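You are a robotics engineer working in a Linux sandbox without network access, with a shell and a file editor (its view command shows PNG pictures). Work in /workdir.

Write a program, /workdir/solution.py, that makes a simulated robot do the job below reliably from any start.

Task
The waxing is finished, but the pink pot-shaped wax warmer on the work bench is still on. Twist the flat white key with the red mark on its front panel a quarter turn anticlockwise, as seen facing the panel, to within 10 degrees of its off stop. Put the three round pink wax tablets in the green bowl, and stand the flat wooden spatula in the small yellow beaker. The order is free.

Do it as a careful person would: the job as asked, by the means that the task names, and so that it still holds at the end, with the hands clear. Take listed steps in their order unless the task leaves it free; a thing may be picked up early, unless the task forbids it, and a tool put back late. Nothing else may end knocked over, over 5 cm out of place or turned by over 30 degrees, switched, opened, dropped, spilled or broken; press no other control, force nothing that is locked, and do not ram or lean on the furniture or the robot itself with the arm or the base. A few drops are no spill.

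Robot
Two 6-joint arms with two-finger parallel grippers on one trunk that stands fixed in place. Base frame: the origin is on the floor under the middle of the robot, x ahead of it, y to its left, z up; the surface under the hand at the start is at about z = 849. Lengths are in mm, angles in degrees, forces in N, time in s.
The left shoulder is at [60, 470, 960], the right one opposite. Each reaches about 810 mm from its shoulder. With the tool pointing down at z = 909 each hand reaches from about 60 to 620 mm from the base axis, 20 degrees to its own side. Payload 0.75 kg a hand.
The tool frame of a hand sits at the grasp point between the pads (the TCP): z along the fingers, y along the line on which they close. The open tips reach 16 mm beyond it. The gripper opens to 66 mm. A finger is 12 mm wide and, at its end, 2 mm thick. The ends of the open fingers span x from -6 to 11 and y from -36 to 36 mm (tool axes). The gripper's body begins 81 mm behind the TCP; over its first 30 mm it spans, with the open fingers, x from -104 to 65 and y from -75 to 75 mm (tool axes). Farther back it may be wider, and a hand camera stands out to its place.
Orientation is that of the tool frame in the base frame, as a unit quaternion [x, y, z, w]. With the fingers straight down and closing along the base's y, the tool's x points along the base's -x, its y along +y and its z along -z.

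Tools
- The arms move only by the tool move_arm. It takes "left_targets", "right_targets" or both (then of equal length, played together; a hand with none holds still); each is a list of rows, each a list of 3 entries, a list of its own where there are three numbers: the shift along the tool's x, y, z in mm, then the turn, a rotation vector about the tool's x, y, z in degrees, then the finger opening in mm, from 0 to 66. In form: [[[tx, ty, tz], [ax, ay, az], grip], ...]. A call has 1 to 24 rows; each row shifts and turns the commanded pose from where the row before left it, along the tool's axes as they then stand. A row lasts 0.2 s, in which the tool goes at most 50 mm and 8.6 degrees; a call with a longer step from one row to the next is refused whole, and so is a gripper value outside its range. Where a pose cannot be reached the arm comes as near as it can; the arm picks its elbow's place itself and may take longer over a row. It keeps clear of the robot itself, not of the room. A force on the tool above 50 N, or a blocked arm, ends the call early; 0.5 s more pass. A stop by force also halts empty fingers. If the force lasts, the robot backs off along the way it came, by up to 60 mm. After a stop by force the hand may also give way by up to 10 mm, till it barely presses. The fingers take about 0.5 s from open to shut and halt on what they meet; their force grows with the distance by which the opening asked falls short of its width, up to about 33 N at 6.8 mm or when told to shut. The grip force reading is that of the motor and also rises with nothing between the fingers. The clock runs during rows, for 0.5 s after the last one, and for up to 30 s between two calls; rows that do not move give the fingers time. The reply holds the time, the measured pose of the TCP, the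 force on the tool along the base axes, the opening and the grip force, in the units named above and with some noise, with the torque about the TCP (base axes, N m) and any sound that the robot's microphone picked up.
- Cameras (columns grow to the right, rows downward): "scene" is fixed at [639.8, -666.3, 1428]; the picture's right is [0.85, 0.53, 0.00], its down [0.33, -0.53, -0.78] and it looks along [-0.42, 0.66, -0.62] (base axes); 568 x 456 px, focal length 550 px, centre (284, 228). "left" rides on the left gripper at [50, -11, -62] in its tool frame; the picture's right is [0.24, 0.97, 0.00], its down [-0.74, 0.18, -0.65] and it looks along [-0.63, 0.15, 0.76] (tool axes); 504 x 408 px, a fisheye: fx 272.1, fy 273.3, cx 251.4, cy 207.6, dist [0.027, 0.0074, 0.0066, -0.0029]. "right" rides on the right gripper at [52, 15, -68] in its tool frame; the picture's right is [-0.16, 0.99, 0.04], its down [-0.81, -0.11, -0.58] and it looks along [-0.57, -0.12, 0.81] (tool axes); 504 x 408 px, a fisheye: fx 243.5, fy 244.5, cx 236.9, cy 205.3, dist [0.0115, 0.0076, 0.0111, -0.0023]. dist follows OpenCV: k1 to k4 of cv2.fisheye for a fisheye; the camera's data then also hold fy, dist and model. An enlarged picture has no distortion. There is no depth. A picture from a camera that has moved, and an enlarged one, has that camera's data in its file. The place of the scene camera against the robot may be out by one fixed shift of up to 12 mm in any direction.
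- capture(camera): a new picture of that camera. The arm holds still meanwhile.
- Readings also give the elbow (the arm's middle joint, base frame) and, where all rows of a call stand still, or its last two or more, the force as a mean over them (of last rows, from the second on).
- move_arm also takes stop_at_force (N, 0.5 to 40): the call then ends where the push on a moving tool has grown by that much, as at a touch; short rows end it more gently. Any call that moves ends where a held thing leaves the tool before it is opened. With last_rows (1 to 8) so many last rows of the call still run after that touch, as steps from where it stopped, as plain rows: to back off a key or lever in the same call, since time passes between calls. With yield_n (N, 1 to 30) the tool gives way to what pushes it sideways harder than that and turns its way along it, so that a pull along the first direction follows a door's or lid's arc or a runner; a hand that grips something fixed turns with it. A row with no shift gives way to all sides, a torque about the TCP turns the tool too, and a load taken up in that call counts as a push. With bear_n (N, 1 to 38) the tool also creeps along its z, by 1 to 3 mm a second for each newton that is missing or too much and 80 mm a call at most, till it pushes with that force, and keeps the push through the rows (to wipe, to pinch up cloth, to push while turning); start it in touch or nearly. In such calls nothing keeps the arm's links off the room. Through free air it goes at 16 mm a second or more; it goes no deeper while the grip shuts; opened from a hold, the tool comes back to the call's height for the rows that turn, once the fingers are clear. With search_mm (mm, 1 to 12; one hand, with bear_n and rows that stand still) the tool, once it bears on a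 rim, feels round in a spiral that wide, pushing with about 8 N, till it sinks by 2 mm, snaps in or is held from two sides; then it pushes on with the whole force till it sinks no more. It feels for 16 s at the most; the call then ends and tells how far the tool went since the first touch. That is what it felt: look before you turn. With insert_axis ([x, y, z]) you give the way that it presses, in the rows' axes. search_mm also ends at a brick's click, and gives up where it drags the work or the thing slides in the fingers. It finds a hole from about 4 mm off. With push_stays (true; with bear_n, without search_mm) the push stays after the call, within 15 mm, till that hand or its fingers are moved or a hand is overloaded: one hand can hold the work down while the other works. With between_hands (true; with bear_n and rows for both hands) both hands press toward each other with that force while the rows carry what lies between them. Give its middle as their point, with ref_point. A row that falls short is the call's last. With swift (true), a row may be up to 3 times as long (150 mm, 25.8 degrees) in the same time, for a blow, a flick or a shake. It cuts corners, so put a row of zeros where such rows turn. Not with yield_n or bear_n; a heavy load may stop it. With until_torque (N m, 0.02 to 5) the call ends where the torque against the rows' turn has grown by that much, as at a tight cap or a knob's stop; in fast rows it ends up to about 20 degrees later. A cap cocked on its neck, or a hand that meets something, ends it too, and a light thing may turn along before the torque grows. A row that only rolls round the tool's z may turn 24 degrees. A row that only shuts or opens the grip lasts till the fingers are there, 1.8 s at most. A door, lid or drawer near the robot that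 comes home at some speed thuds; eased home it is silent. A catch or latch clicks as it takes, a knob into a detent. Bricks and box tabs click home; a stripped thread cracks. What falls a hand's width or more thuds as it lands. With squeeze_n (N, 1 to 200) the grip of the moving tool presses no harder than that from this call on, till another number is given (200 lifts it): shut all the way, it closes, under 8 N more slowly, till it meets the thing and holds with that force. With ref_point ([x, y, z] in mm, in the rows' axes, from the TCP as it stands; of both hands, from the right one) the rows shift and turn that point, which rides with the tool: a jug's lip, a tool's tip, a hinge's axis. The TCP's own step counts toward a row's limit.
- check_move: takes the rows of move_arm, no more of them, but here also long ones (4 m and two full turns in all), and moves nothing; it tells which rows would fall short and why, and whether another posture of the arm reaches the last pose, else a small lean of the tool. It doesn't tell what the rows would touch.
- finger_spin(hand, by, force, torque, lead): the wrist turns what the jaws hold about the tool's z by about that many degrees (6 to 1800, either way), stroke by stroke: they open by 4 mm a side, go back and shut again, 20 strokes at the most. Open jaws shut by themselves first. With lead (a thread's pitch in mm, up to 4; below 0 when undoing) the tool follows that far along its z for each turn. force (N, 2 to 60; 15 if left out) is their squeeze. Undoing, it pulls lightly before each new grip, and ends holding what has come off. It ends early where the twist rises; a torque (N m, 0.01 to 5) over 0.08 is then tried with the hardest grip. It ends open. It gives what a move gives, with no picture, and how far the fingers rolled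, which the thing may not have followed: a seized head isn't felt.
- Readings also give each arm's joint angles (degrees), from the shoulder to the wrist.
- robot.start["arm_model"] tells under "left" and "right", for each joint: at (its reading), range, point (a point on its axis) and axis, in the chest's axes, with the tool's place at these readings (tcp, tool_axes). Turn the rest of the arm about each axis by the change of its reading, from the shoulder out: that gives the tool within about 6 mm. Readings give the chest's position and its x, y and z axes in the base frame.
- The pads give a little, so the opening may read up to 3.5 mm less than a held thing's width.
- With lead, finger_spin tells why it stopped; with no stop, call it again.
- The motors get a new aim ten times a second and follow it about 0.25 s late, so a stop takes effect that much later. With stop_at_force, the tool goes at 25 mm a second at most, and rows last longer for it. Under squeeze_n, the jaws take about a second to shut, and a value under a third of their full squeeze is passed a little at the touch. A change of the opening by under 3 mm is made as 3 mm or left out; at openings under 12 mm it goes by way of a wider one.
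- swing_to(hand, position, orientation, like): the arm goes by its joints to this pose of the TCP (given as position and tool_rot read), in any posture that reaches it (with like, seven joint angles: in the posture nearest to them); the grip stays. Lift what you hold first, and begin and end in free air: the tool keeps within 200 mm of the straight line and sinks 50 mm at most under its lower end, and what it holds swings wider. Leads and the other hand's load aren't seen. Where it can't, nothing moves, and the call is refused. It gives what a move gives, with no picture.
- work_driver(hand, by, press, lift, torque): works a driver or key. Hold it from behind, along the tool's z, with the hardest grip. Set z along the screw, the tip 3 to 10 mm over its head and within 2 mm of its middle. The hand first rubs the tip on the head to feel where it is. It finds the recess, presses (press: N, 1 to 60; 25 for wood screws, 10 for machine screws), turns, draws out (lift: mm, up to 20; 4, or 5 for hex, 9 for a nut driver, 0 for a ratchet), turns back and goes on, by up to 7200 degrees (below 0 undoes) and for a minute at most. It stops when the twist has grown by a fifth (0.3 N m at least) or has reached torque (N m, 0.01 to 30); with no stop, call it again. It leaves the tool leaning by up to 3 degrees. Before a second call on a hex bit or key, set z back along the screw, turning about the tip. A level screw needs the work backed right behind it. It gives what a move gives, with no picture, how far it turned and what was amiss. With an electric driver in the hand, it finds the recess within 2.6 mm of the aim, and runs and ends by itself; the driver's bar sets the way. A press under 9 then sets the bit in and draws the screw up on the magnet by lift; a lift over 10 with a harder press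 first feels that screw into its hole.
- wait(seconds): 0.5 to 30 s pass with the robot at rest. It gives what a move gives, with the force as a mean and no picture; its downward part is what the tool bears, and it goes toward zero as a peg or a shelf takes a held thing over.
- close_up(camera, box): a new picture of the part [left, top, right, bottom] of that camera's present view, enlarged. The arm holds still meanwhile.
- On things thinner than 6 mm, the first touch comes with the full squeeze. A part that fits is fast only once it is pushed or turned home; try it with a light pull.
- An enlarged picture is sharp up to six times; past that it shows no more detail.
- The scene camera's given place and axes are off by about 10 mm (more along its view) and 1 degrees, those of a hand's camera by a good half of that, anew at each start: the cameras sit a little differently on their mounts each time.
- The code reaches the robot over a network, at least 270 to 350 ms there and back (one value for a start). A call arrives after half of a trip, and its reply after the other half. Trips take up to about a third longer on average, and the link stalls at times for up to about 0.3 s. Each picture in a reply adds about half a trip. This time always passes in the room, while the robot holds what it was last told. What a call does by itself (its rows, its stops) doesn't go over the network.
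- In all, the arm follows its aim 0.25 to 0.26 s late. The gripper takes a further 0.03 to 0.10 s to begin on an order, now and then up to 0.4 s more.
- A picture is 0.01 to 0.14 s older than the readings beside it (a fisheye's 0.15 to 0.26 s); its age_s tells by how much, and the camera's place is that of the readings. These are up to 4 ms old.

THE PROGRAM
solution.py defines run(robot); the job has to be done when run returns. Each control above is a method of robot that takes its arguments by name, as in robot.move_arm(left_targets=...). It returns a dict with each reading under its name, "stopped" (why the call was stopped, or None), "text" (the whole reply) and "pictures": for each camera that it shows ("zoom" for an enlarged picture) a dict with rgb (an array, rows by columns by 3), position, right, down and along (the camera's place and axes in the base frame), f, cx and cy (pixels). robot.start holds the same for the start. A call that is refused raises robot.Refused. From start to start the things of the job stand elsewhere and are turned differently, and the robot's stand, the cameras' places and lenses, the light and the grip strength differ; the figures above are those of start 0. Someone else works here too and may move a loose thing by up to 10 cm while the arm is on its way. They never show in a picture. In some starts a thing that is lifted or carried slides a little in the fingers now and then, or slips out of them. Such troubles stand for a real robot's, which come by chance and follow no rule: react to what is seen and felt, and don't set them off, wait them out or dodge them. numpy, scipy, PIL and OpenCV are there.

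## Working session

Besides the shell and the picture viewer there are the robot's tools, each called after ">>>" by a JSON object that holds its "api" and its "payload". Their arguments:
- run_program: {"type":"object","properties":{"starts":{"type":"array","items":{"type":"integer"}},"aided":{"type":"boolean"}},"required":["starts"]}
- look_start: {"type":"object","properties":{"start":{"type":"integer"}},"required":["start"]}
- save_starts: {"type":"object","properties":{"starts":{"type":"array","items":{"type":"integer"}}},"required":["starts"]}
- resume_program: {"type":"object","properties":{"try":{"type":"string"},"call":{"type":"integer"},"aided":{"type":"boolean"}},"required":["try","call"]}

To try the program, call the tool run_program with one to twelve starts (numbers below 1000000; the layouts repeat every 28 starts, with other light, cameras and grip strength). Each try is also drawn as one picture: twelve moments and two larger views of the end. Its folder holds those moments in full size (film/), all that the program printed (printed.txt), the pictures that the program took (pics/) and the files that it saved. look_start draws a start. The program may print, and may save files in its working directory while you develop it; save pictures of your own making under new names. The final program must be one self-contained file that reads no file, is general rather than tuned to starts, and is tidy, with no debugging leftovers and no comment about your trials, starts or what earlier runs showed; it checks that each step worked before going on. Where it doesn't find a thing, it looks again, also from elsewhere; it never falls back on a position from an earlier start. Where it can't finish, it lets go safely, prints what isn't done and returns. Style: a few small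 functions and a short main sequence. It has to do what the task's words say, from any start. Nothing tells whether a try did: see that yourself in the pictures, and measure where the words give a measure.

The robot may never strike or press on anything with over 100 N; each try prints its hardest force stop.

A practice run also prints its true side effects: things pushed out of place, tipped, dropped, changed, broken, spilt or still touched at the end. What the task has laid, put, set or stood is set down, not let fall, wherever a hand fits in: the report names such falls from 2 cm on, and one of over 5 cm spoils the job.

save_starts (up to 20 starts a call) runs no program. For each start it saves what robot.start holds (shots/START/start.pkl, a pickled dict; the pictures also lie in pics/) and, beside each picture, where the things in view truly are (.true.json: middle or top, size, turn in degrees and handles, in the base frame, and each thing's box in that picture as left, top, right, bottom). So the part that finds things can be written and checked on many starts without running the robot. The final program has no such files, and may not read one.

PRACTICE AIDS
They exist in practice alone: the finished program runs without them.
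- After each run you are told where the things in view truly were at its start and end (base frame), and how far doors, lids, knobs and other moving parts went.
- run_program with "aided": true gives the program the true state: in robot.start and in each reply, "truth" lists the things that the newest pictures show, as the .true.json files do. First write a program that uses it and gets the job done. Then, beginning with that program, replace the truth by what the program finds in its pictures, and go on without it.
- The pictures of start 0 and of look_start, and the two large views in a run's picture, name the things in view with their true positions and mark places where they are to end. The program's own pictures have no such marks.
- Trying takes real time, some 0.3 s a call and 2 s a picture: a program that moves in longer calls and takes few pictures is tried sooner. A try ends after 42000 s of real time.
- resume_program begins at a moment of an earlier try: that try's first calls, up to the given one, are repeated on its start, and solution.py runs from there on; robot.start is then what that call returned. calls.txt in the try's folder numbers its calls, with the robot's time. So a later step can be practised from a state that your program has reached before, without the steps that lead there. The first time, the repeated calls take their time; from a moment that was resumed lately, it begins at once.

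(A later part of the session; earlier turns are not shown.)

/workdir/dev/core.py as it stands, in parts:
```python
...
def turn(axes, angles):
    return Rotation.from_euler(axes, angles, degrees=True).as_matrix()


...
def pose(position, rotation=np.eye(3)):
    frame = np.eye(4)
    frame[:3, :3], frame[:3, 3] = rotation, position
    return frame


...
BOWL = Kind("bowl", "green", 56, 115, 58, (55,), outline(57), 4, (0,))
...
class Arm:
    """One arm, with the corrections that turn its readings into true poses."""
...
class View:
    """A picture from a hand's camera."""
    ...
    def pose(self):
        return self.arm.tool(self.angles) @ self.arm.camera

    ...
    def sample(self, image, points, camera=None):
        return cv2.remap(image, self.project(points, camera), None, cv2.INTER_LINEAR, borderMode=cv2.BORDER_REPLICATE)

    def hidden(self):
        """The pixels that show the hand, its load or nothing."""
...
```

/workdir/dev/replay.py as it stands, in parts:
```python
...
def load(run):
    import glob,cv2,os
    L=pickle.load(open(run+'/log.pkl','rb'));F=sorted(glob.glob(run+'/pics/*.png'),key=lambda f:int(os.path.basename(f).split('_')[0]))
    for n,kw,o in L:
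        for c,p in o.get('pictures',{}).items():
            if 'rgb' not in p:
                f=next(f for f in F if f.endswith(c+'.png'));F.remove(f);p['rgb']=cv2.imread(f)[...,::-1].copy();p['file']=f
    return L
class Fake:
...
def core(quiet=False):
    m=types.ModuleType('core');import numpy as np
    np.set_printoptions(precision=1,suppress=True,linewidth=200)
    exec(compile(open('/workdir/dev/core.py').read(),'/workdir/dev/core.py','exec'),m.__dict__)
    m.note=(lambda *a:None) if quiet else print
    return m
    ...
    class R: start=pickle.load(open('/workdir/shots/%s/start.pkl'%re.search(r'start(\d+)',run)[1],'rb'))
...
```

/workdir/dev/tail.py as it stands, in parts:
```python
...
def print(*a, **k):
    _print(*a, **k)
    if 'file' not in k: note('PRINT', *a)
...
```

View /workdir/view/a.png

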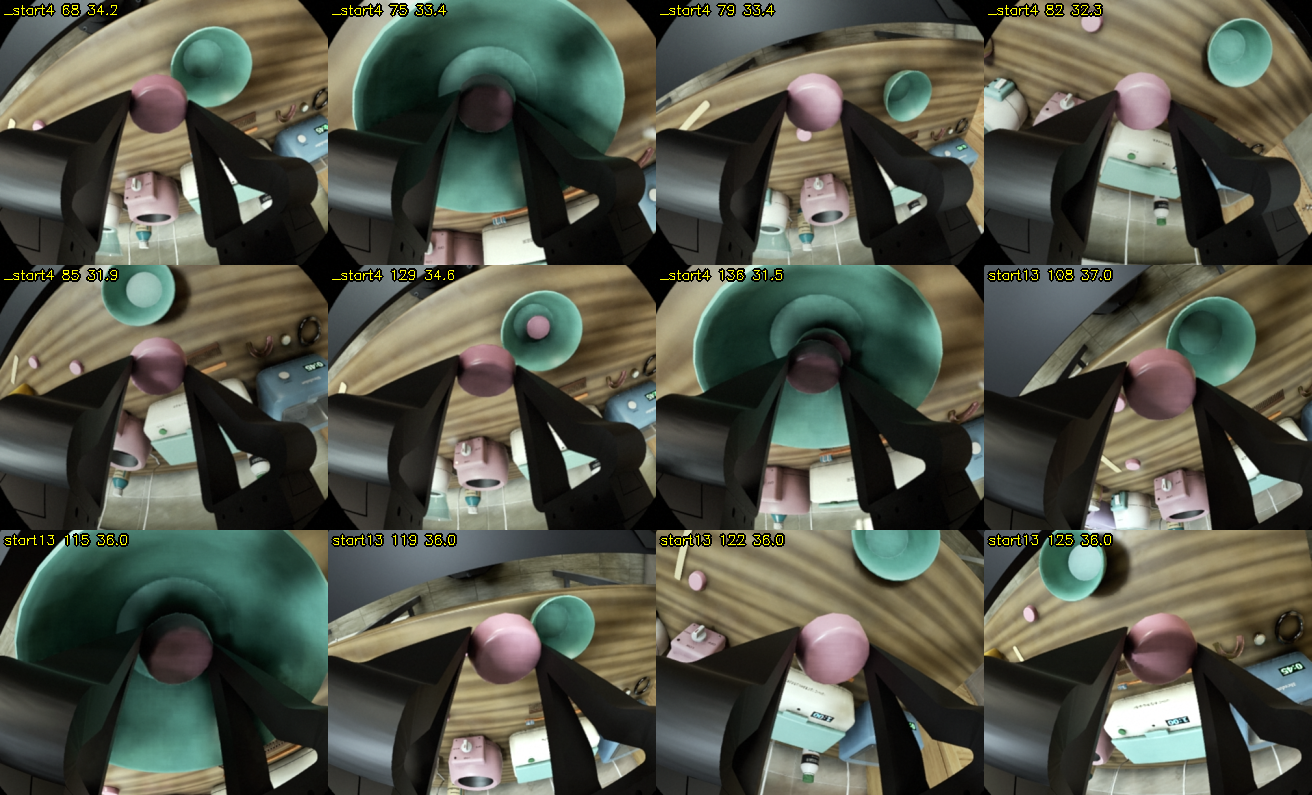

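```bash
cd /workdir && python3 - <<'E'
import pickle
for s,h in ((10,'left'),(26,'left'),(4,'right'),(13,'right'),(10,'right'),(26,'right')):
    L=pickle.load(open(f'/workdir/runs/009_start{s}/log.pkl','rb'));w=66;out=[]
    for i,(n,kw,o) in enumerate(L):
        if n=='move_arm' and h+'_targets' in kw and kw[h+'_targets'][-1][2]==0:
            if abs(o[h+'_width']-w)>.15 or o['stopped']: out.append(f"{i}:{o[h+'_width']}")
        if n=='move_arm':w=o[h+'_width']
    print(s,h,*out)
E
for s in 4 13; do grep "TRUE wooden\|touch\|inside" runs/009_start$s/notes.txt | tail -5; done; for s in 10 26 4; do echo == $s; sed -n '/switch_off/,/stand_spatula/p' runs/009_start$s/notes.txt | grep -v "find\|TRUE wax tab\|mark\|draw_b\|look_r" | cut -c1-150 | head -19; done
```

```text
10 left 64:37.3 93:36.0 95:35.8 174:35.5 273:10.4 274:6.7 290:11.8 291:0.0 359:12.5 360:0.0 402:9.9 403:12.6
26 left 64:37.2 96:35.5 145:35.2
4 right 188:9.5 189:14.4 212:16.7
13 right 206:10.6 207:15.4 232:16.8
10 right 430:17.0
26 right 279:10.7 280:0.0 322:8.7 323:14.6 346:17.0
[211]    touch 6 -0.1 [0.7, 4.7, 23.6]
[217]   TRUE wooden spatula (291.0, -284.0, 1053.0) -20.0 2 None inhand [3.7 0.  1.4] tilt 2
[229]   TRUE wooden spatula (362.0, -244.0, 924.0) -21.0 73 None inhand [ 2.2  1.6 -2.5] tilt 73
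[229]    inside 11 0
[237]   TRUE wooden spatula (359.0, -243.0, 915.0) -17.0 58 None
[237]   TRUE wooden spatula (272.0, -271.0, 1060.0) -35.0 3 None inhand [1.3 0.1 1.4] tilt 2
[240]   TRUE wooden spatula (347.0, -255.0, 1052.0) -37.0 77 None inhand [-3.  -0.6 -1.3] tilt 73
[249]   TRUE wooden spatula (348.0, -252.0, 930.0) -37.0 76 None inhand [-3.7 -0.4 -1.2] tilt 73
[249]    inside 8 0
[257]   TRUE wooden spatula (343.0, -248.0, 918.0) -35.0 58 None
== 10
[260] switch_off
[260]    choose 87 left slack 15 gap 32 [ -36.8   56.1   53.3   36.3   26.9 -149.2] [ 73.2 -22.7 -64.3]
[267]    key [647.2  98.3 893.7] miss 0.0 angle 90.0 from guess [ 5.4 -6.4 -0.8]
[267]    choose 86 left slack 16 gap 32 [ -37.    58.    49.8   34.8   28.3 -147.6] [ 73.2 -22.7 -64.3]
[272]    near [  4.   -3.3 -34.5] [ -0.1   0.4 -21.2] [  0.1   0.5 -11.8] [ 0.1  0.4 -4.1] [ 0.2 -0.3 -0. ]
[273]    width 10.4 10.3
[274]    roll [ 9.8  2.1 -1.6] [-0.2  0.3  0.5] 6.7
[275]   TRUE wax warmer dial (666.0, 98.0, 894.0) None None 34.5
[275]   TRUE wax warmer (761.0, 86.0, 902.0) -98.0 0 None
[281]   TRUE wax warmer dial (669.0, 102.0, 894.0) None None 34.6
[281]   TRUE wax warmer (764.0, 87.0, 902.0) -99.0 0 None
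[284]    key [658.2 104.3 893.2] miss 0.2 angle 34.8 from guess [11.   6.  -0.5]
[284]    choose 86 left slack 16 gap 48 [ -35.9   59.3   47.4   32.3   28.6 -144.3] [ 73.2 -22.7 -64.3]
[289]    near [  5.6   4.9 -32.2] [ -0.1  -0.1 -22.7] [ -0.5  -0.1 -10.8] [-1.9 -1.1 -4.9] [-1.5 -2.7 -2.6]
[290]    width 11.8 10.5
[291]   !! move_arm {'stopped': 'stopped in row 7 (left hand): the held thing left the tool; the commanded pose is now the measured one', 'stopped in 
[291] PRINT Setback: the left arm was stopped: stopped in row 7 (left hand): the held thing left the tool; the commanded pose is now the measured one
[296]   TRUE wax warmer dial (681.0, 107.0, 894.0) None None 34.4
[319] switch_off
== 26
[263] switch_off
[263]    choose 88 right slack 19 gap 21 [ 43.8  59.5  45.9 -40.5  45.3 -32.1] [ 73.    3.6 -68.2]
[273]    key [606.4 -65.1 888.8] miss 0.0 angle 90.2 from guess [7.1 5.4 0.2]
[273]    choose 90 right slack 17 gap 21 [ 43.7  61.8  41.4 -39.   46.8 -34.2] [ 73.    3.6 -68.2]
[278]    near [ -2.5  -0.1 -39.1] [  1.6  -1.6 -21.4] [ -0.2   0.6 -11.4] [-1.5  1.1 -5.5] [-1.8  2.6 -1.3]
[279]    width 10.7 7.9
[280]   !! move_arm {'stopped': 'stopped in row 13 (right hand): the held thing left the tool; the commanded pose is now the measured one', 'stopped i
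[280] PRINT Setback: the right arm was stopped: stopped in row 13 (right hand): the held thing left the tool; the commanded pose is now the measured o
[285]   TRUE wax warmer dial (631.0, -60.0, 889.0) None None 89.1
[288]   TRUE wax warmer (726.0, -75.0, 898.0) -99.0 0 None
[308] switch_off
[308]    choose 84 right slack 10 gap 17 [ 48.   69.   32.6 -53.5  56.7 -23.2] [ 82.1 -11.8 -55.9]
[316]    key [617.6 -57.7 888.8] miss 0.0 angle 89.2 from guess [11.5 -2.7  0.3]
[316]    choose 84 right slack 8 gap 18 [ 47.   70.9  28.6 -52.3  56.9 -25.8] [ 82.1 -11.8 -55.9]
[321]    near [ -2.3   0.6 -36.1] [ -0.3  -0.9 -22.4] [  0.3  -0.6 -11.8] [-1.1  0.8 -4.8] [ 0.1 -1.2  0.5]
[322]    width 8.7 17.2
[323]   !! move_arm {'heard': 'click'}
[323]    roll [ 1.2 -1.2  2.4] [0.3 0.5 1. ] 14.6
[324]   TRUE wax warmer dial (637.0, -60.0, 889.0) None None -0.0
== 4
[173] switch_off
[173]    choose 75 right slack 13 gap 18 [ 59.8  66.1  40.4 -64.7  50.7 -10.7] [ 85.3   8.3 -51.5]
[182]    key [535.3  25.1 890.9] miss 0.2 angle 89.8 from guess [ 4.3 -6.8  0.6]
[182]    choose 73 right slack 14 gap 19 [ 59.1  65.1  42.3 -65.3  49.7 -10.1] [ 85.3   8.3 -51.5]
[187]    near [  1.1  -1.4 -38.8] [ -1.   -1.4 -22. ] [  1.2  -0.5 -11.7] [-1.9  1.4 -4.3] [-0.4 -1.4 -0.9]
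[188]    width 9.5 17.3
[189]   !! move_arm {'heard': 'click'}
[189]    roll [-0.5  0.5 -0.7] [-0.1  0.1  0.6] 14.4
[198]    key [538.8  25.8 889.6] miss 0.1 angle -0.9 from guess [ 3.5  0.6 -1.2]
[198] stand_spatula
```

```bash
cd /workdir && cat > dev/t9.py <<'E'
import sys,glob;sys.path.insert(0,'dev')
from replay import *
import numpy as np,itertools
m=core(True);R={}
for f in sorted(glob.glob('shots/*/start.pkl'))[:30]:
    class Rb: start=pickle.load(open(f,'rb'))
    a=m.Arm(Rb,'left');a.reading=dict(a.reading,left_width=37);a.load=m.TABLET;a.held=m.pose([2.5,0,17],m.turn('y',180))
    v=m.View(a,Rb.start['pictures']['left']);h=np.float32(v.hidden());rim=np.array(m.BOWL.edge)[None,:,0]
    for at in itertools.product((0,10,20,30),(-80,60,70,80,90),(32,45)):
        R.setdefault(at,[]).append(np.mean(sum(v.sample(h,rim*k+at,a.camera) for k in(.93,1.07))==0))
for at,r in sorted(R.items(),key=lambda x:-np.mean(x[1]))[:24]: print(at,'%.2f %.2f'%(np.mean(r),np.min(r)),end=' | ')
E
python3 dev/t9.py; grep -n "find wax tab\|find wax warm" runs/009_start4/notes.txt | tail -6;  grep "find wax warm" runs/009_start10/notes.txt
```

```text
(20, 60, 45) 0.59 0.31 | (20, 70, 45) 0.59 0.28 | (10, 70, 45) 0.58 0.42 | (20, 90, 45) 0.58 0.39 | (20, 80, 45) 0.57 0.28 | (10, 60, 45) 0.57 0.42 | (10, 90, 45) 0.57 0.33 | (30, 90, 45) 0.57 0.25 | (10, 80, 45) 0.56 0.36 | (30, 80, 45) 0.56 0.25 | (30, 70, 45) 0.56 0.19 | (30, 60, 45) 0.55 0.25 | (0, 90, 45) 0.54 0.33 | (0, 70, 45) 0.54 0.47 | (0, 80, 45) 0.54 0.36 | (0, 60, 45) 0.53 0.50 | (0, 60, 32) 0.52 0.39 | (10, 60, 32) 0.51 0.31 | (20, 60, 32) 0.50 0.17 | (10, 70, 32) 0.49 0.25 | (10, 80, 32) 0.49 0.22 | (0, 70, 32) 0.48 0.31 | (0, 80, 32) 0.48 0.28 | (0, 90, 32) 0.48 0.28 | 67:[164]    find wax warmer 0.71 [553.   31.  846.3] -2.5
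68:[164]    find wax tablet 0.78 [392.   34.  846.3] 0.0
69:[164]    find wax tablet 0.66 [332.9 276.5 846.3] 0.0
70:[164]    find wax tablet 0.41 [ 453.2 -332.6  846.3] 0.0
79:[168]    find wax tablet 1.00 [392.8  34.4 846.3] 0.0
84:[172]    find wax tablet 0.00 [386.8  28.4 846.3] 0.0
[52]    find wax warmer 0.54 [661.4 102.8 850.5] -10.9
[131]    find wax warmer 0.52 [663.1 101.1 850.5] -9.3
[168]    find wax warmer 0.52 [662.9 100.2 850.5] -8.6
[205]    find wax warmer 0.55 [663.6 102.7 850.5] -9.6
[242]    find wax warmer 0.55 [663.5 101.2 850.5] -9.2
[319]    find wax warmer 0.39 [680.8  99.3 850.5] -8.6
[345]    find wax warmer 0.42 [679.6  97.7 850.5] -6.3
[388]    find wax warmer 0.45 [697.6 105.  850.5] -15.0
```

```bash
cd /workdir && ls -la . dev && wc -l dev/core.py && sed -n 1,330p dev/core.py
```

```text
.:
total 80
drwxr-xr-x  8 agent agent  4096 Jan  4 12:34 .
drwxr-xr-x 22 root  root   4096 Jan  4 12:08 ..
drwxr-xr-x  2 agent agent  4096 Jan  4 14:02 dev
drwxr-xr-x  2 agent agent  4096 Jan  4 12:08 pics
drwxr-xr-x 18 agent agent  4096 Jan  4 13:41 runs
drwxr-xr-x 62 agent agent  4096 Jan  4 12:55 shots
-rw-r--r--  1 agent agent 48237 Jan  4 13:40 solution.py
drwxr-xr-x  3 agent agent  4096 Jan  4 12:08 start0
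drwxr-xr-x  2 agent agent  4096 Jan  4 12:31 view

dev:
total 212
drwxr-xr-x 2 agent agent  4096 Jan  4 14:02 .
drwxr-xr-x 8 agent agent  4096 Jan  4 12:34 ..
-rw-r--r-- 1 agent agent    85 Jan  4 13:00 build.sh
-rw-r--r-- 1 agent agent  2222 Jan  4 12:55 col.py
-rw-r--r-- 1 agent agent 46135 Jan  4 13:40 core.py
-rw-r--r-- 1 agent agent  4034 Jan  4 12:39 core0.py
-rw-r--r-- 1 agent agent 39427 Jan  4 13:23 core_v1.py
-rw-r--r-- 1 agent agent   307 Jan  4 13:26 ed.py
-rw-r--r-- 1 agent agent  1579 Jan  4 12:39 exp2.py
-rw-r--r-- 1 agent agent  1456 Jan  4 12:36 fit1.py
-rw-r--r-- 1 agent agent  4663 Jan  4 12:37 fit2.py
-rw-r--r-- 1 agent agent  3522 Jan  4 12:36 geo.py
-rw-r--r-- 1 agent agent   628 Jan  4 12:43 jl.py
-rw-r--r-- 1 agent agent   789 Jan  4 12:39 kin.py
-rw-r--r-- 1 agent agent   862 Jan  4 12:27 mont.py
-rw-r--r-- 1 agent agent  2556 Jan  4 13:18 replay.py
-rw-r--r-- 1 agent agent   785 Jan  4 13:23 t1.py
-rw-r--r-- 1 agent agent   814 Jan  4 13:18 t2.py
-rw-r--r-- 1 agent agent  1260 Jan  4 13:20 t3.py
-rw-r--r-- 1 agent agent  2236 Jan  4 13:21 t4.py
-rw-r--r-- 1 agent agent   757 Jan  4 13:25 t5.py
-rw-r--r-- 1 agent agent   971 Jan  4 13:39 t6.py
-rw-r--r-- 1 agent agent  1555 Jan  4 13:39 t7.py
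-rw-r--r-- 1 agent agent   698 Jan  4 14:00 t8.py
-rw-r--r-- 1 agent agent   730 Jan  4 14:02 t9.py
-rw-r--r-- 1 agent agent  2102 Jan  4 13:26 tail.py
-rw-r--r-- 1 agent agent  1990 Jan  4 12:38 tips.py
-rw-r--r-- 1 agent agent  6934 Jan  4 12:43 vis0.py
-rw-r--r-- 1 agent agent  2230 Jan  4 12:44 vis1.py
-rw-r--r-- 1 agent agent  2215 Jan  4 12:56 vis2.py
-rw-r--r-- 1 agent agent  1690 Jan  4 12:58 vis3.py
942 dev/core.py
"""Put the wax tablets in the bowl, switch the wax warmer off and stand the spatula in the beaker.

Lengths are in mm and angles in degrees. A pose is a 4 x 4 matrix, in the base frame unless said otherwise.
The pose of a thing lies at the middle of its underside.
"""
from collections import namedtuple
from itertools import combinations, product

import cv2
import numpy as np
from numpy.linalg import inv, norm
from scipy.ndimage import distance_transform_edt, map_coordinates
from scipy.optimize import least_squares
from scipy.spatial.transform import Rotation


class Setback(Exception):
    """A step did not have the result that it should have had."""


class OutOfReach(Setback):
    """No pose for a step is both within reach and clear of the things."""


# ---------------------------------------------------------------- geometry

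def turn(axes, angles):
    return Rotation.from_euler(axes, angles, degrees=True).as_matrix()


def spin(vector):
    return Rotation.from_rotvec(vector, degrees=True).as_matrix()


def spin_of(frame):
    return Rotation.from_matrix(frame[:3, :3]).as_rotvec(degrees=True)


def pose(position, rotation=np.eye(3)):
    frame = np.eye(4)
    frame[:3, :3], frame[:3, 3] = rotation, position
    return frame


def raised(frame, height):
    return pose([0, 0, height]) @ frame


def apply(frame, points):
    return np.asarray(points) @ frame[:3, :3].T + frame[:3, 3]


def apart(first, second):
    return norm(first[:2, 3] - second[:2, 3])


def unit(vectors):
    return vectors / norm(vectors, axis=-1, keepdims=True)


def grid(xs, ys, z):
    return np.stack(np.broadcast_arrays(xs[:, None], ys, z), axis=-1).astype(float)


def block(low, high):
    """Points that fill a box."""
    return np.array(list(product(*[np.linspace(a, b, int((b - a) / 16) + 2) for a, b in zip(low, high)])))


def outline(radius, length=0):
    """Points and outward normals round a disc, or round a bar with that much straight length between round ends."""
    angles = np.radians(np.arange(0, 360, 30 if length else 10) + 15)
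    edge = [((radius * c + np.sign(c) * length / 2, radius * s, 0), (c, s, 0))
            for c, s in zip(np.cos(angles), np.sin(angles))]
    edge += [((x, side * radius, 0), (0, side, 0))
             for x in np.linspace(-0.45, 0.45, length // 10) * length for side in (-1, 1)]
    return tuple(edge)


# ---------------------------------------------------------------- the things and the hands

# A kind is known by its edge: at these levels its colour shows a margin inside the edge, but not a margin outside.
Kind = namedtuple("Kind", "name colour height width radius levels edge margin yaws")
PANEL_EDGE = tuple([((0, y, 0), (-1, 0, 0)) for y in range(-35, 36, 7)]
                   + [((x, 43 * side, 0), (0, side, 0)) for x in (8, 12, 16) for side in (-1, 1)])
TABLET = Kind("wax tablet", "pink", 13, 39, 20, (3, 12), outline(19.3), 4, (0,))
BOWL = Kind("bowl", "green", 56, 115, 58, (55,), outline(57), 4, (0,))
BEAKER = Kind("beaker", "yellow", 85, 70, 35, (85,), outline(34.5), 4, (0,))
SPATULA = Kind("spatula", "pale", 3, 18, 75, (2,), outline(9, 132), 2.5, tuple(range(0, 180, 3)))
WARMER = Kind("wax warmer", "rose", 80, 88, 50, (8, 68), PANEL_EDGE, 4, tuple(range(-24, 25, 3)))
LOOSE = (TABLET, BOWL, BEAKER, SPATULA)
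TABLETS = 3
BOWL_FLOOR, BEAKER_FLOOR = 7, 4
KEY_FACE = (-22, 0, 44)         # middle of the key's front, from the foot of the panel
KEY_PLAY = 13                   # the wrist rolls this much farther than the key turns
RETRIES = 4
MARK_OFFSET = 7                 # from the key's axis to the middle of its red mark

OPEN = 66
PAD_X, PAD_HALF, TIP_Z = 2.5, 5.5, 16
JOINT_LOW = np.array([-120, -70, 16, -165, 12, -165])
JOINT_HIGH = np.array([120, 79, 155, 165, 118, 165])
XS, YS, CELL = np.arange(150, 800, 5), np.arange(-560, 561, 5), 5
# Viewpoints of the left hand, mirrored for the right: x, y, z, yaw, lean ahead, lean inward.
PARK = (270, 430, 1120, 0, 0, 0)
HIGH_VIEWS = [(250, 330, 1100, 0, 0, 0), (400, 300, 1080, -40, 0, 10), (390, 140, 1070, 10, 5, 5),
              (220, 80, 1080, -25, -5, 0)]
LOW_VIEWS = [(330, 30, 1040, -10, 25, 20), (430, 190, 1040, -25, 28, -10), (260, 200, 1030, 30, 10, -15),
             (330, 230, 1110, -20, 20, 25)]


def finger_points(opening, side):
    """One finger, a wedge that widens from its tip, in the tool frame."""
    return np.array([(PAD_X + across * min(PAD_HALF + 0.3 * back, 24),
                      side * (opening / 2 + out * min(2 + 0.55 * back, 42)), TIP_Z - back)
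                     for back in range(0, 100, 8) for across in (-1, 0, 1) for out in (0, 1)])


def solid_points(kind):
    rim = np.array(kind.edge)[:, 0]
    return np.vstack([rim, rim + [0, 0, kind.height]])


def camera_pose(picture):
    axes = np.column_stack([picture["right"], picture["down"], picture["along"]])
    return pose(picture["position"], Rotation.from_matrix(axes).as_matrix())


class Arm:
    """One arm, with the corrections that turn its readings into true poses."""

    def __init__(self, robot, name):
        self.robot, self.name, self.reading = robot, name, robot.start
        model = robot.start["arm_model"][name]
        joints = np.array(model["point"])[[1, 3, 5]]
        self.links = norm(np.diff(np.vstack([joints, model["tcp"]]), axis=0), axis=1)
        self.shoulder = joints[0] + robot.start["chest position"]
        self.offsets, self.shift = np.zeros(6), np.zeros(3)
        self.bracket = self.camera = inv(self.tool()) @ camera_pose(robot.start["pictures"][name])
        self.grip, self.pull = OPEN, 0
        self.load, self.held, self.origin = None, None, None

    def forward(self, angles):
        upper, fore = turn("ZY", angles[:2]), turn("ZY", [angles[0], angles[1] + angles[2]])
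        hand = fore @ turn("ZYZ", angles[3:])
        return pose(self.shoulder + self.links @ [upper[:, 2], fore[:, 2], hand[:, 2]], hand)

    def inverse(self, tool):
        upper, fore, hand = self.links
        wrist = tool[:3, 3] - hand * tool[:3, 2] - self.shoulder
        elbow = np.arccos(np.clip((wrist @ wrist - upper ** 2 - fore ** 2) / (2 * upper * fore), -1, 0.98))
        lift = np.arccos(wrist[2] / norm(wrist)) - np.arctan2(fore * np.sin(elbow), upper + fore * np.cos(elbow))
        yaw = np.arctan2(wrist[1], wrist[0])
        rest = turn("ZY", np.degrees([yaw, lift + elbow])).T @ tool[:3, :3]
        return np.degrees([yaw, lift, elbow, np.arctan2(rest[1, 2], rest[0, 2]),
                           np.arctan2(norm(rest[:2, 2]), rest[2, 2]), np.arctan2(rest[2, 1], -rest[2, 0])])

    def read(self, what):
        return self.reading[f"{self.name}_{what}"]

    def angles(self):
        return self.inverse(pose(self.read("position"), Rotation.from_quat(self.read("tool_rot")).as_matrix()))

    def tool(self, angles=None):
        """The true pose of the tool, now or at the given joint readings."""
        return pose(self.shift) @ self.forward((self.angles() if angles is None else angles) + self.offsets)

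    def angles_for(self, tool):
        return self.inverse(pose(-self.shift) @ tool) - self.offsets

    def slack(self, tools):
        """How far the joints stay from their limits at these poses; below 0 if one is out of reach."""
        angles = np.array([self.angles_for(tool) for tool in tools])
        return np.minimum(angles - JOINT_LOW, JOINT_HIGH - angles).min()

    def bearing(self, place):
        return np.degrees(np.arctan2(*(place[:2, 3] - self.shoulder[:2])[::-1]))

    def viewpoint(self, x, y, z, yaw, ahead, inward):
        side = np.sign(self.shoulder[1])
        return pose([x, y * side, z], turn("ZXY", [yaw * side, -inward * side, 180 - ahead]))

    def body_points(self):
        lens = self.camera[:3, 3]
        return np.vstack([block((-104, -25, -130), (-40, 25, -81)), block((-30, -55, -111), (30, 55, -81)),
                          block((-38, -38, -235), (38, 38, -120)), block(lens - (16, 18, 45), lens + (16, 18, 12))])

    def load_points(self):
        return apply(self.held, solid_points(self.load)) if self.load else np.empty((0, 3))

    def nearest(self, tool):
        return np.clip(self.angles_for(tool), JOINT_LOW - 4, JOINT_HIGH + 2)

    def line(self, start, goal, step):
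        """Joint angles along a straight way."""
        shift, twist = goal[:3, 3] - start[:3, 3], spin_of(inv(start) @ goal)
        count = int(max(norm(shift) / step, norm(twist) / min(step, 6))) + 2
        return [self.nearest(pose(start[:3, 3] + part * shift, start[:3, :3] @ spin(part * twist)))
                for part in np.linspace(0, 1, count)]

    def arc(self, start, goal):
        """Joint angles along the way on which all joints move together, easing in and out."""
        first, last = self.nearest(start), self.nearest(goal)
        tenths = self.rows(np.linspace(first, last, 11))
        size = max(abs(last - first).max() / 140, *[max(norm(shift) / 44, norm(twist) / 7.6) for shift, twist, _ in tenths])
        time = np.linspace(0, 1, int(15 * size) + 3)[:, None]
        return list(first + (last - first) * time ** 2 * (3 - 2 * time))

    def with_lead(self, path):
        """The path as it has to be commanded: the shoulder sticks until the command leads it by its friction."""
        aims, lead = [path[0]], np.zeros(6)
        for before, after in zip(path, path[1:]):
            pull = np.clip(self.pull + (after[1] - before[1]) / 0.25, -1, 1)
            lead[1] += (pull - self.pull) * (0.5 + 0.55 * np.sin(np.radians(before[1])))
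            aims += [before + lead] * int(abs(pull - self.pull) > 0.2) + [after + lead]
            self.pull = pull
        return aims

    def rows(self, path):
        tools = [self.forward(angles) for angles in path]
        steps = [inv(before) @ after for before, after in zip(tools, tools[1:])]
        return [[step[:3, 3].tolist(), spin_of(step).tolist(), self.grip] for step in steps]

    def follow(self, path, **options):
        """Move along the joint angles, watching for a lost load and for stops."""
        rows = self.rows(self.with_lead(path))
        for first in range(0, len(rows), 24):
            self.reading = self.robot.move_arm(**{f"{self.name}_targets": rows[first:first + 24]}, **options)
            if self.load and self.read("width") < 1:
                kind, self.load = self.load, None
                raise Setback(f"the {kind.name} has slipped out of the {self.name} hand")
            if self.reading["stopped"]:
                raise Setback(f"the {self.name} arm was stopped: {self.reading['stopped']}")

    def glide(self, goal, step=12):
        self.follow(self.line(self.tool(), goal, step))

    def swing(self, goal):
        self.follow(self.arc(self.tool(), goal))

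    def set_grip(self, opening, rows=3, **options):
        self.grip = float(np.clip(opening, 0, OPEN))
        self.follow([self.angles()] * (rows + 1), **options)
        return self.read("width")

    def look(self):
        self.set_grip(self.grip, rows=1)
        return View(self, self.robot.capture(camera=self.name)["pictures"][self.name])

    def look_closely(self, point, half):
        """An enlarged picture of what lies within half of the point."""
        self.set_grip(self.grip, rows=1)
        lens, camera = View(self, self.robot.start["pictures"][self.name]), self.tool() @ self.camera
        size = min(lens.focal[0] * half / norm(point - camera[:3, 3]), 150)
        middle = np.clip(lens.project(point, camera), size, np.array(lens.rgb.shape[1::-1]) - size)
        box = [int(value) for value in (*(middle - size), *(middle + size))]
        return View(self, self.robot.close_up(camera=self.name, box=box)["pictures"]["zoom"])


# ---------------------------------------------------------------- pictures

class View:
    """A picture from a hand's camera."""

    def __init__(self, arm, picture):
        self.arm, self.rgb, self.colours = arm, picture["rgb"], {}
        self.centre = np.array([picture["cx"], picture["cy"]]) - 0.5
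        self.focal = np.array([picture["f"], picture.get("fy", picture["f"])])
        self.fisheye = np.r_[picture["dist"][::-1], 1] if picture.get("model") == "fisheye" else None
        self.angles = arm.inverse(camera_pose(picture) @ inv(arm.bracket))
        self.own_parts = [finger_points(arm.read("width"), side) for side in (-1, 1)] + [arm.load_points()]

    def pose(self):
        return self.arm.tool(self.angles) @ self.arm.camera

    def rays(self, pixels):
        """Unit directions of pixels in the camera's frame."""
        flat = (np.asarray(pixels) - self.centre) / self.focal
        radius = norm(flat, axis=-1, keepdims=True) + 1e-9
        angle = np.arctan(radius)
        for _ in range(0 if self.fisheye is None else 8):
            angle = radius / np.polyval(self.fisheye, angle ** 2)
        return np.concatenate([flat / radius * np.sin(angle), np.cos(angle)], axis=-1)

    def project(self, points, camera=None):
        local = apply(inv(self.pose() if camera is None else camera), points).astype(np.float32)
        radius = np.hypot(local[..., :1], local[..., 1:2]) + 1e-6
        angle = np.minimum(np.arctan2(radius, local[..., 2:]), 1.5)
        out = np.tan(angle) if self.fisheye is None else angle * np.polyval(self.fisheye, angle ** 2)
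        return (self.centre + self.focal * local[..., :2] * (out / radius)).astype(np.float32)

    def sample(self, image, points, camera=None):
        return cv2.remap(image, self.project(points, camera), None, cv2.INTER_LINEAR, borderMode=cv2.BORDER_REPLICATE)

    def hidden(self):
        """The pixels that show the hand, its load or nothing."""
        rows, columns = self.rgb.shape[:2]
        mask = cv2.morphologyEx(np.uint8(self.rgb.max(axis=2) < 20), cv2.MORPH_OPEN, np.ones((5, 5)))
        for part in filter(len, self.own_parts):
            cv2.fillConvexPoly(mask, cv2.convexHull(self.project(part, self.arm.camera).astype(np.int32)), 1)
        cv2.rectangle(mask, (0, 0), (columns - 1, rows - 1), 1)
        return cv2.dilate(mask, np.ones((7, 7))) > 0

    def sort_colours(self, level):
        """Rate each pixel for the colours of the job, against the colour of the bench at that level."""
        red, green, blue = np.log(cv2.GaussianBlur(self.rgb.astype(np.float32), (0, 0), 0.7) + 8).transpose(2, 0, 1)
        tone = np.dstack([red - green, blue - green, green])
        tone[self.hidden()] = np.nan
        top = self.sample(tone, grid(XS[26:76], YS, level)).reshape(-1, 3)
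        top = top[np.isfinite(top[:, 0])]
        red, blue, light = (tone - (np.median(top, axis=0) if len(top) else 0)).transpose(2, 0, 1)
        pink, yellow = blue + 1.2 * red, -blue - red
        odd = np.maximum(abs(pink + 0.04) - 0.1, 0) + np.maximum(abs(red + 0.04) - 0.16, 0)
        wood = np.uint8((abs(blue + 0.02) < 0.14) & (abs(pink) < 0.08) & (light < 0.38))
        self.colours = {"pink": np.clip((pink - 0.06) / 0.14, 0, 1), "green": np.clip((-red - 0.12) / 0.16, 0, 1),
                        "yellow": np.clip((yellow - 0.1) / 0.2, 0, 1) * (red > -0.2),
                        "pale": np.maximum((light - 3 * odd) / 0.2, -0.3),
                        "rose": np.clip(np.minimum((red + 0.07) / 0.08, (pink - 0.1) / 0.14), 0, 1) * (blue < 0.55),
                        "wood": cv2.morphologyEx(wood, cv2.MORPH_OPEN, np.ones((7, 7))) + 0 * light}
        return self


def overlay(views, colour, points):
    """The mean rating of points over the views, nearer views counting more; NaN where none shows them."""
    total, weights = 0, 0
    for view in views:
        value = view.sample(view.colours[colour], points)
        weight = np.isfinite(value) / np.square(points - view.pose()[:3, 3]).sum(axis=-1)
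        total, weights = total + weight * np.nan_to_num(value), weights + weight
    return (total / np.where(weights > 0, weights, np.nan)).astype(np.float32)
```

```bash
cd /workdir && sed -n 330,640p dev/core.py
```

```text
    return (total / np.where(weights > 0, weights, np.nan)).astype(np.float32)


# ---------------------------------------------------------------- calibration

def features(view):
    grey = cv2.cvtColor(view.rgb, cv2.COLOR_RGB2GRAY)
    dark = cv2.morphologyEx(np.uint8(grey < 45), cv2.MORPH_OPEN, np.ones((9, 9)))
    finder = cv2.SIFT_create(1500, contrastThreshold=0.012, enable_precise_upscale=True)
    spots, looks = finder.detectAndCompute(grey, 1 - cv2.dilate(dark, np.ones((15, 15))))
    return view.rays([spot.pt for spot in spots]), np.sqrt(looks / looks.sum(axis=1, keepdims=True))


def common_features(views):
    """For each spot that two views share: the numbers of both views and its ray in each."""
    shared = []
    for (i, (rays_i, looks_i)), (j, (rays_j, looks_j)) in combinations(enumerate(map(features, views)), 2):
        pairs = np.array([(best.queryIdx, best.trainIdx) for best, second in cv2.BFMatcher().knnMatch(looks_i, looks_j, k=2)
                          if best.distance < 0.75 * second.distance])
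        if len(pairs) >= 15:
            a, b = rays_i[pairs[:, 0]], rays_j[pairs[:, 1]]
            _, agree = cv2.findEssentialMat(a[:, :2] / a[:, 2:], b[:, :2] / b[:, 2:], np.eye(3), cv2.RANSAC, 0.999, 0.007)
            good = (agree.ravel() > 0) & (norm(a - b, axis=1) > 0.01)
            shared += [(i, j, *rays) for rays in zip(a[good], b[good]) if good.sum() >= 12]
    if len(shared) < 100:
        raise Setback("the pictures share too few features to calibrate the arms")
    return [np.array(column) for column in zip(*shared)]


def fingertip_rays(arm, views):
    """Where the camera sees the near corners of the open fingertips, which are dark in all its pictures."""
    own = [view for view in views if view.arm is arm]
    points = grid(np.arange(-25, 30, 0.25), np.arange(-55, 55, 0.25), TIP_Z)
    light = np.percentile([view.rgb.max(axis=2) for view in own], 70, axis=0).astype(np.float32)
    light = cv2.GaussianBlur(own[0].sample(light, points, arm.bracket), (0, 0), 1)
    dark = points[light < 0.6 * np.percentile(light, 1) + 0.4 * np.median(light)]
    fingers = dark[dark[:, 1] < 0], dark[dark[:, 1] > 0]
    tips = [finger[finger[:, 0] > finger[:, 0].max() - 0.8].mean(axis=0) for finger in fingers]
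    return unit(apply(inv(arm.bracket), tips))


def calibrate(arms, views):
    """Fit each arm's joint offsets, foot and camera mount so that all pictures agree."""
    first, second, rays_a, rays_b = common_features(views)
    seen_tips = [fingertip_rays(arm, views) for arm in arms]
    tips = [(PAD_X + PAD_HALF, side * (OPEN / 2 + 1), TIP_Z) for side in (-1, 1)]
    spread = np.repeat([1, 4, 2, 4, 0.5], 3)
    focal = views[0].focal[0]

    def misfit(guess, tolerance):
        errors = [guess]
        for arm, values, seen in zip(arms, guess.reshape(len(arms), -1) * spread, seen_tips):
            arm.offsets, arm.shift = values[:6], values[6:9]
            arm.camera = arm.bracket @ pose(values[9:12], spin(values[12:]))
            errors.append(focal * (unit(apply(inv(arm.camera), tips)) - seen).ravel())
        cameras = np.array([view.pose() for view in views])
        a = np.einsum("nij,nj->ni", cameras[first, :3, :3], rays_a)
        b = np.einsum("nij,nj->ni", cameras[second, :3, :3], rays_b)
        base = cameras[first, :3, 3] - cameras[second, :3, 3]
        across_a, across_b = np.cross(base, a), np.cross(base, b)
        miss = focal * (across_a * b).sum(axis=1) / np.sqrt((across_a ** 2 + across_b ** 2).sum(axis=1))
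        return np.concatenate(errors + [1.5 * tolerance * np.sign(miss) * np.sqrt(np.log1p((miss / tolerance) ** 2))])

    fit = np.zeros(len(arms) * len(spread))
    for pixels in (10, 0.8):
        fit = least_squares(misfit, fit, args=(pixels,), ftol=1e-5).x
    misfit(fit, pixels)


def bench_level(views, guess):
    """The height at which the grain of the bench looks the same in all views."""
    greys = [np.where(view.hidden(), np.nan, np.log(view.rgb[..., 1] + np.float32(8))) for view in views]

    def agreement(level):
        points = grid(np.arange(270, 530, 2.5), np.arange(-340, 340, 2.5), level)
        maps = np.array([view.sample(grey, points) for view, grey in zip(views, greys)])
        slopes = np.nan_to_num(np.clip(np.gradient(maps, axis=(1, 2)), -0.06, 0.06))
        return (slopes.sum(axis=1) ** 2 - (slopes ** 2).sum(axis=1)).mean()

    levels = max(guess + np.arange(-30, 31, 5), key=agreement) + np.arange(-6, 7, 3)
    curve = np.polyfit(levels - guess, [agreement(level) for level in levels], 2)
    return np.clip(guess - curve[1] / (2 * curve[0]), levels[0], levels[-1])


# ---------------------------------------------------------------- what stands where

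def outline_fit(kind, plan, spots, yaw):
    """How clearly the kind's outline shows round each spot of a plan view with 1 mm cells, from 0 to 1."""
    contrast, seen = 0, 0
    for point, normal in (np.array(kind.edge) @ turn("z", yaw).T)[..., 1::-1].astype(np.float32):
        inner, outer = (cv2.remap(plan, spots + (point + kind.margin * side * normal), None, cv2.INTER_LINEAR) for side in (-1, 1))
        step = np.clip(inner - outer, -1, 1)
        known = np.isfinite(step)
        contrast, seen = contrast + np.where(known, step, 0), seen + known
    return contrast / np.maximum(seen, 0.55 * len(kind.edge))


def footprint(points, margin):
    """The cells of the height map that lie within a margin of the points' hull."""
    outside = np.ones((len(XS), len(YS)), np.uint8)
    cv2.fillConvexPoly(outside, cv2.convexHull(np.int32(((points[:, 1::-1] - (YS[0], XS[0])) / CELL).round())), 0)
    return distance_transform_edt(outside) * CELL <= margin


class Bench:
    """What is known of the bench, the things on it and the state of the job."""

    def __init__(self, level):
        self.level, self.things, self.heights = level, {}, None
        self.stowed, self.standing = 0, False

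    def find(self, kind, views, low, high, count=1, least=0.65):
        """Poses of the best matches for a kind between two corners of the bench."""
        corner = np.asarray(low) - kind.radius - 12
        xs, ys = (np.arange(a, b + kind.radius + 12) for a, b in zip(corner, high))
        plan = np.min([overlay(views, kind.colour, grid(xs, ys, self.level + z)) for z in kind.levels], axis=0)

        def rate(spots, yaws):
            cells = (spots[..., :2] - corner)[..., ::-1].astype(np.float32)
            return np.array([outline_fit(kind, plan, cells, yaw) for yaw in yaws])

        spots = grid(np.arange(low[0], high[0], 2.5), np.arange(low[1], high[1], 2.5), self.level)
        scores, found = rate(spots, kind.yaws), []
        for _ in range(count):
            yaw, row, column = np.unravel_index(scores.argmax(), scores.shape)
            near = spots[row, column] + grid(np.arange(-8, 8.1, 0.5), np.arange(-8, 8.1, 0.5), 0)
            yaws = kind.yaws[yaw] + (np.arange(-4, 4.1, 0.5) if len(kind.yaws) > 1 else np.zeros(1))
            fine = rate(near, yaws)
            best = np.nonzero(fine >= fine.max() - 0.04)
            note('   find', kind.name, '%.2f' % fine.max(), near[best[1:]].mean(axis=0), '%.1f' % yaws[best[0]].mean())
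            if fine.max() >= least:
                found.append(pose(near[best[1:]].mean(axis=0), turn("z", yaws[best[0]].mean())))
            scores[:, norm(spots - spots[row, column], axis=-1) < 1.5 * kind.radius] = 0
        return found

    def refind(self, kind, view, place, span):
        """Bring the pose of a known thing up to date from one view; tell whether it was seen."""
        found = self.find(kind, [view], place[:2, 3] - span, place[:2, 3] + span)
        for seen in found:
            place[:] = seen if seen[:3, 0] @ place[:3, 0] > 0 else seen @ pose([0, 0, 0], turn("z", 180))
        return bool(found)

    def take_stock(self, views):
        """Find the things of the job anew; tablets count only outside the bowl."""
        self.things[WARMER] = self.find(WARMER, views, (350, -380), (730, 380), least=0.4)
        for kind in LOOSE:
            self.things[kind] = self.find(kind, views, (170, -520), (730, 520), TABLETS if kind is TABLET else 1, 0.45)
        self.things[TABLET] = [tablet for tablet in self.things[TABLET]
                               if all(apart(tablet, bowl) > 45 for bowl in self.things[BOWL])][:TABLETS - self.stowed]
        if self.standing:
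            self.things[SPATULA] = []

    def map_heights(self, views):
        """Work out how high the other things stand: no view shows bare bench through them."""
        blocked = [~(overlay(views, "wood", grid(XS, YS, self.level + z)) > 0.2) for z in range(5, 230, 10)]
        heights = cv2.medianBlur(np.uint8(10 * np.cumprod(blocked, axis=0).sum(axis=0)), 3)
        for kind, place in self.loose():
            heights[footprint(apply(place, solid_points(kind)), 20)] = 0
        bare = cv2.morphologyEx(np.uint8(heights == 0), cv2.MORPH_OPEN, np.ones((15, 9)), borderValue=0)
        self.heights = cv2.dilate(heights * (bare.cumsum(axis=0) > 0), np.ones((3, 3)))

    def loose(self):
        return [(kind, place) for kind in LOOSE for place in self.things[kind]]

    def the(self, kind):
        if not self.things[kind]:
            raise Setback(f"no {kind.name} is in sight")
        return self.things[kind][0]

    def room(self, target=None):
        """A function that gives the distance from points to the nearest thing on the bench, apart from the target."""
        heights = self.heights
        for place in self.things[WARMER]:
            if place is target:
                heights = heights * ~footprint(apply(place, solid_points(WARMER)), 45)
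        for kind, place in self.loose():
            if place is not target:
                top, margin = (150, 35) if kind is BEAKER and self.standing else (kind.height, 0)
                heights = np.maximum(heights, top * footprint(apply(place, solid_points(kind)), margin))
        distance = distance_transform_edt(np.arange(0, 300, CELL) >= heights[..., None], sampling=CELL) - CELL / 2
        origin = np.array([XS[0], YS[0], self.level])
        return lambda points: map_coordinates(distance, ((points - origin) / CELL).T, order=1, mode="nearest").min()


# ---------------------------------------------------------------- planning and travel

def clearance(arm, bench, room, tools, opening):
    """The least distance of the hand and its load from the things, and of the hand's body from the bench."""
    body = arm.body_points()
    rest = np.vstack([finger_points(opening, -1), finger_points(opening, 1), arm.load_points()])
    body, rest = (np.vstack([apply(tool, points) for tool in tools]) for points in (body, rest))
    return min(room(body), room(rest), body[:, 2].min() - bench.level)


def headroom(arm, bench, tool):
    """How high the fingertips and the load are above the bench."""
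    return apply(tool, np.vstack([[0, 0, TIP_Z], arm.load_points()]))[:, 2].min() - bench.level


def choose(options, bench, opening, target=None):
    """Of options (cost, arm, tool poses), the arm and poses of the cheapest that is in reach and keeps clear."""
    best, least, room = None, np.inf, bench.room(target)
    for cost, arm, tools in sorted(options, key=lambda option: option[0]):
        slack = arm.slack(tools) if cost < least else -1
        cost += max(0, 20 - slack)
        if slack > 0 and cost < least:
            gap = clearance(arm, bench, room, tools, opening)
            cost += 0.25 * max(0, 22 - gap) ** 2
            if gap > 1 and cost < least:
                best, least = (arm, tools), cost
                choose.info = (round(cost), arm.name, 'slack %.0f gap %.0f' % (slack, gap), arm.angles_for(tools[-1]), tools[-1][:3, 2] * 100)  # DEV
    note('   choose', *(choose.info if best else 'X'))
    if best is None:
        raise OutOfReach("there is no way to get the hand there")
    return best


def travel(arm, bench, goal):
    """Go to a pose in free air, rising on the way as far as the things between need."""
    start, room, opening = arm.tool(), bench.room(), max(arm.grip, arm.read("width"))
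    for height in np.arange(min(start[2, 3], goal[2, 3]), bench.level + 380, 15):
        over = [raised(end, max(0, height - end[2, 3])) for end in (start, goal)]
        across = arm.arc(*over)
        tools = [arm.tool(angles) for angles in across]
        if min(clearance(arm, bench, room, tools, opening), *[headroom(arm, bench, tool) for tool in tools]) > 25:
            return arm.follow(arm.line(start, over[0], 20)[:-1] + across + arm.line(over[1], goal, 20)[1:])
    raise Setback(f"the {arm.name} arm has no clear way")


def lower(arm, goal, heights):
    """Come down to a pose in stages, each of which takes up the error that the joints' friction left."""
    E = []  # DEV
    for height in heights:
        arm.glide(raised(goal, height), step=3 + abs(height) / 3)
        E.append((arm.tool() - raised(goal, height))[:3, 3])  # DEV
    note('   lower', heights, *E, arm.read('force'))


def park(arms, bench, but=None):
    for arm in arms:
        if arm is not but and norm((arm.tool() - arm.viewpoint(*PARK))[:3, 3]) > 50:
            travel(arm, bench, arm.viewpoint(*PARK))


# ---------------------------------------------------------------- looking

def first_look(arms):
    """Look over the bench from many poses, calibrate the arms by those pictures and take stock."""
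    views = []
    for arm in arms:
        arm.swing(arm.viewpoint(*PARK))
    for arm in arms:
        for viewpoint in HIGH_VIEWS + LOW_VIEWS:
            arm.swing(arm.viewpoint(*viewpoint))
            views.append(arm.look())
        arm.swing(arm.viewpoint(*PARK))
    calibrate(arms, views)
    bench = Bench(bench_level(views, 849))
    note('level', bench.level, *[np.r_[arm.offsets, arm.shift, (inv(arm.bracket) @ arm.camera)[:3, 3]] for arm in arms])
    bench.take_stock([view.sort_colours(bench.level) for view in views])
    bench.map_heights(views)
    return bench


def look_round(arms, bench):
    views = []
    for arm in sorted(arms, key=lambda arm: -apart(arm.tool(), arm.viewpoint(*PARK))):
        for viewpoint in HIGH_VIEWS[::-1]:
            travel(arm, bench, arm.viewpoint(*viewpoint))
            views.append(arm.look().sort_colours(bench.level))
        park([arm], bench)
    bench.take_stock(views)


def facing(tool, point, seen_at):
    """The pose, turned like the tool, that has the point at seen_at in its own frame."""
    return pose(point, tool[:3, :3]) @ pose(-np.asarray(seen_at))


def check_place(arm, bench, kind, place, span):
    """See where a thing stands now, and where the bowl and the beaker do if they are near."""
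    view = arm.look().sort_colours(bench.level)
    for other, spot in bench.loose():
        if other in (BOWL, BEAKER) and other is not kind and apart(spot, place) < 280:
            bench.refind(other, view, spot, 110)
    if not bench.refind(kind, view, place, span):
        raise Setback(f"the {kind.name} is not where it was seen")
    return view


def check_inside(arm, bench, kind):
    """Before letting go: the wall of the container has to show round the load."""
    view = arm.look().sort_colours(bench.level)
    wall = apply(bench.the(kind), 0.9 * solid_points(kind)[None, len(kind.edge):])
    colour = view.sample(view.colours[kind.colour], wall)
    note('   inside', np.sum(colour > 0.4), np.sum(colour <= 0.4))
    if np.sum(colour <= 0.4) > np.sum(colour > 0.4):
        raise Setback(f"the {arm.load.name} is not in the {kind.name}")


def filling(bench, kind, view):
    """The area in a container that is not of the container's colour, in square mm."""
    span = np.arange(-kind.radius, kind.radius + 1.0)
    cells = grid(span, span, kind.height)
    colour = view.sample(view.colours[kind.colour], apply(bench.the(kind), cells))
    area = np.sum((colour < 0.4) & (norm(cells[..., :2], axis=-1) < kind.radius - 6))
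    note('   filling', kind.name, area, np.sum(np.isnan(colour) & (norm(cells[..., :2], axis=-1) < kind.radius - 6)))
    return area


# ---------------------------------------------------------------- picking up and setting down
```

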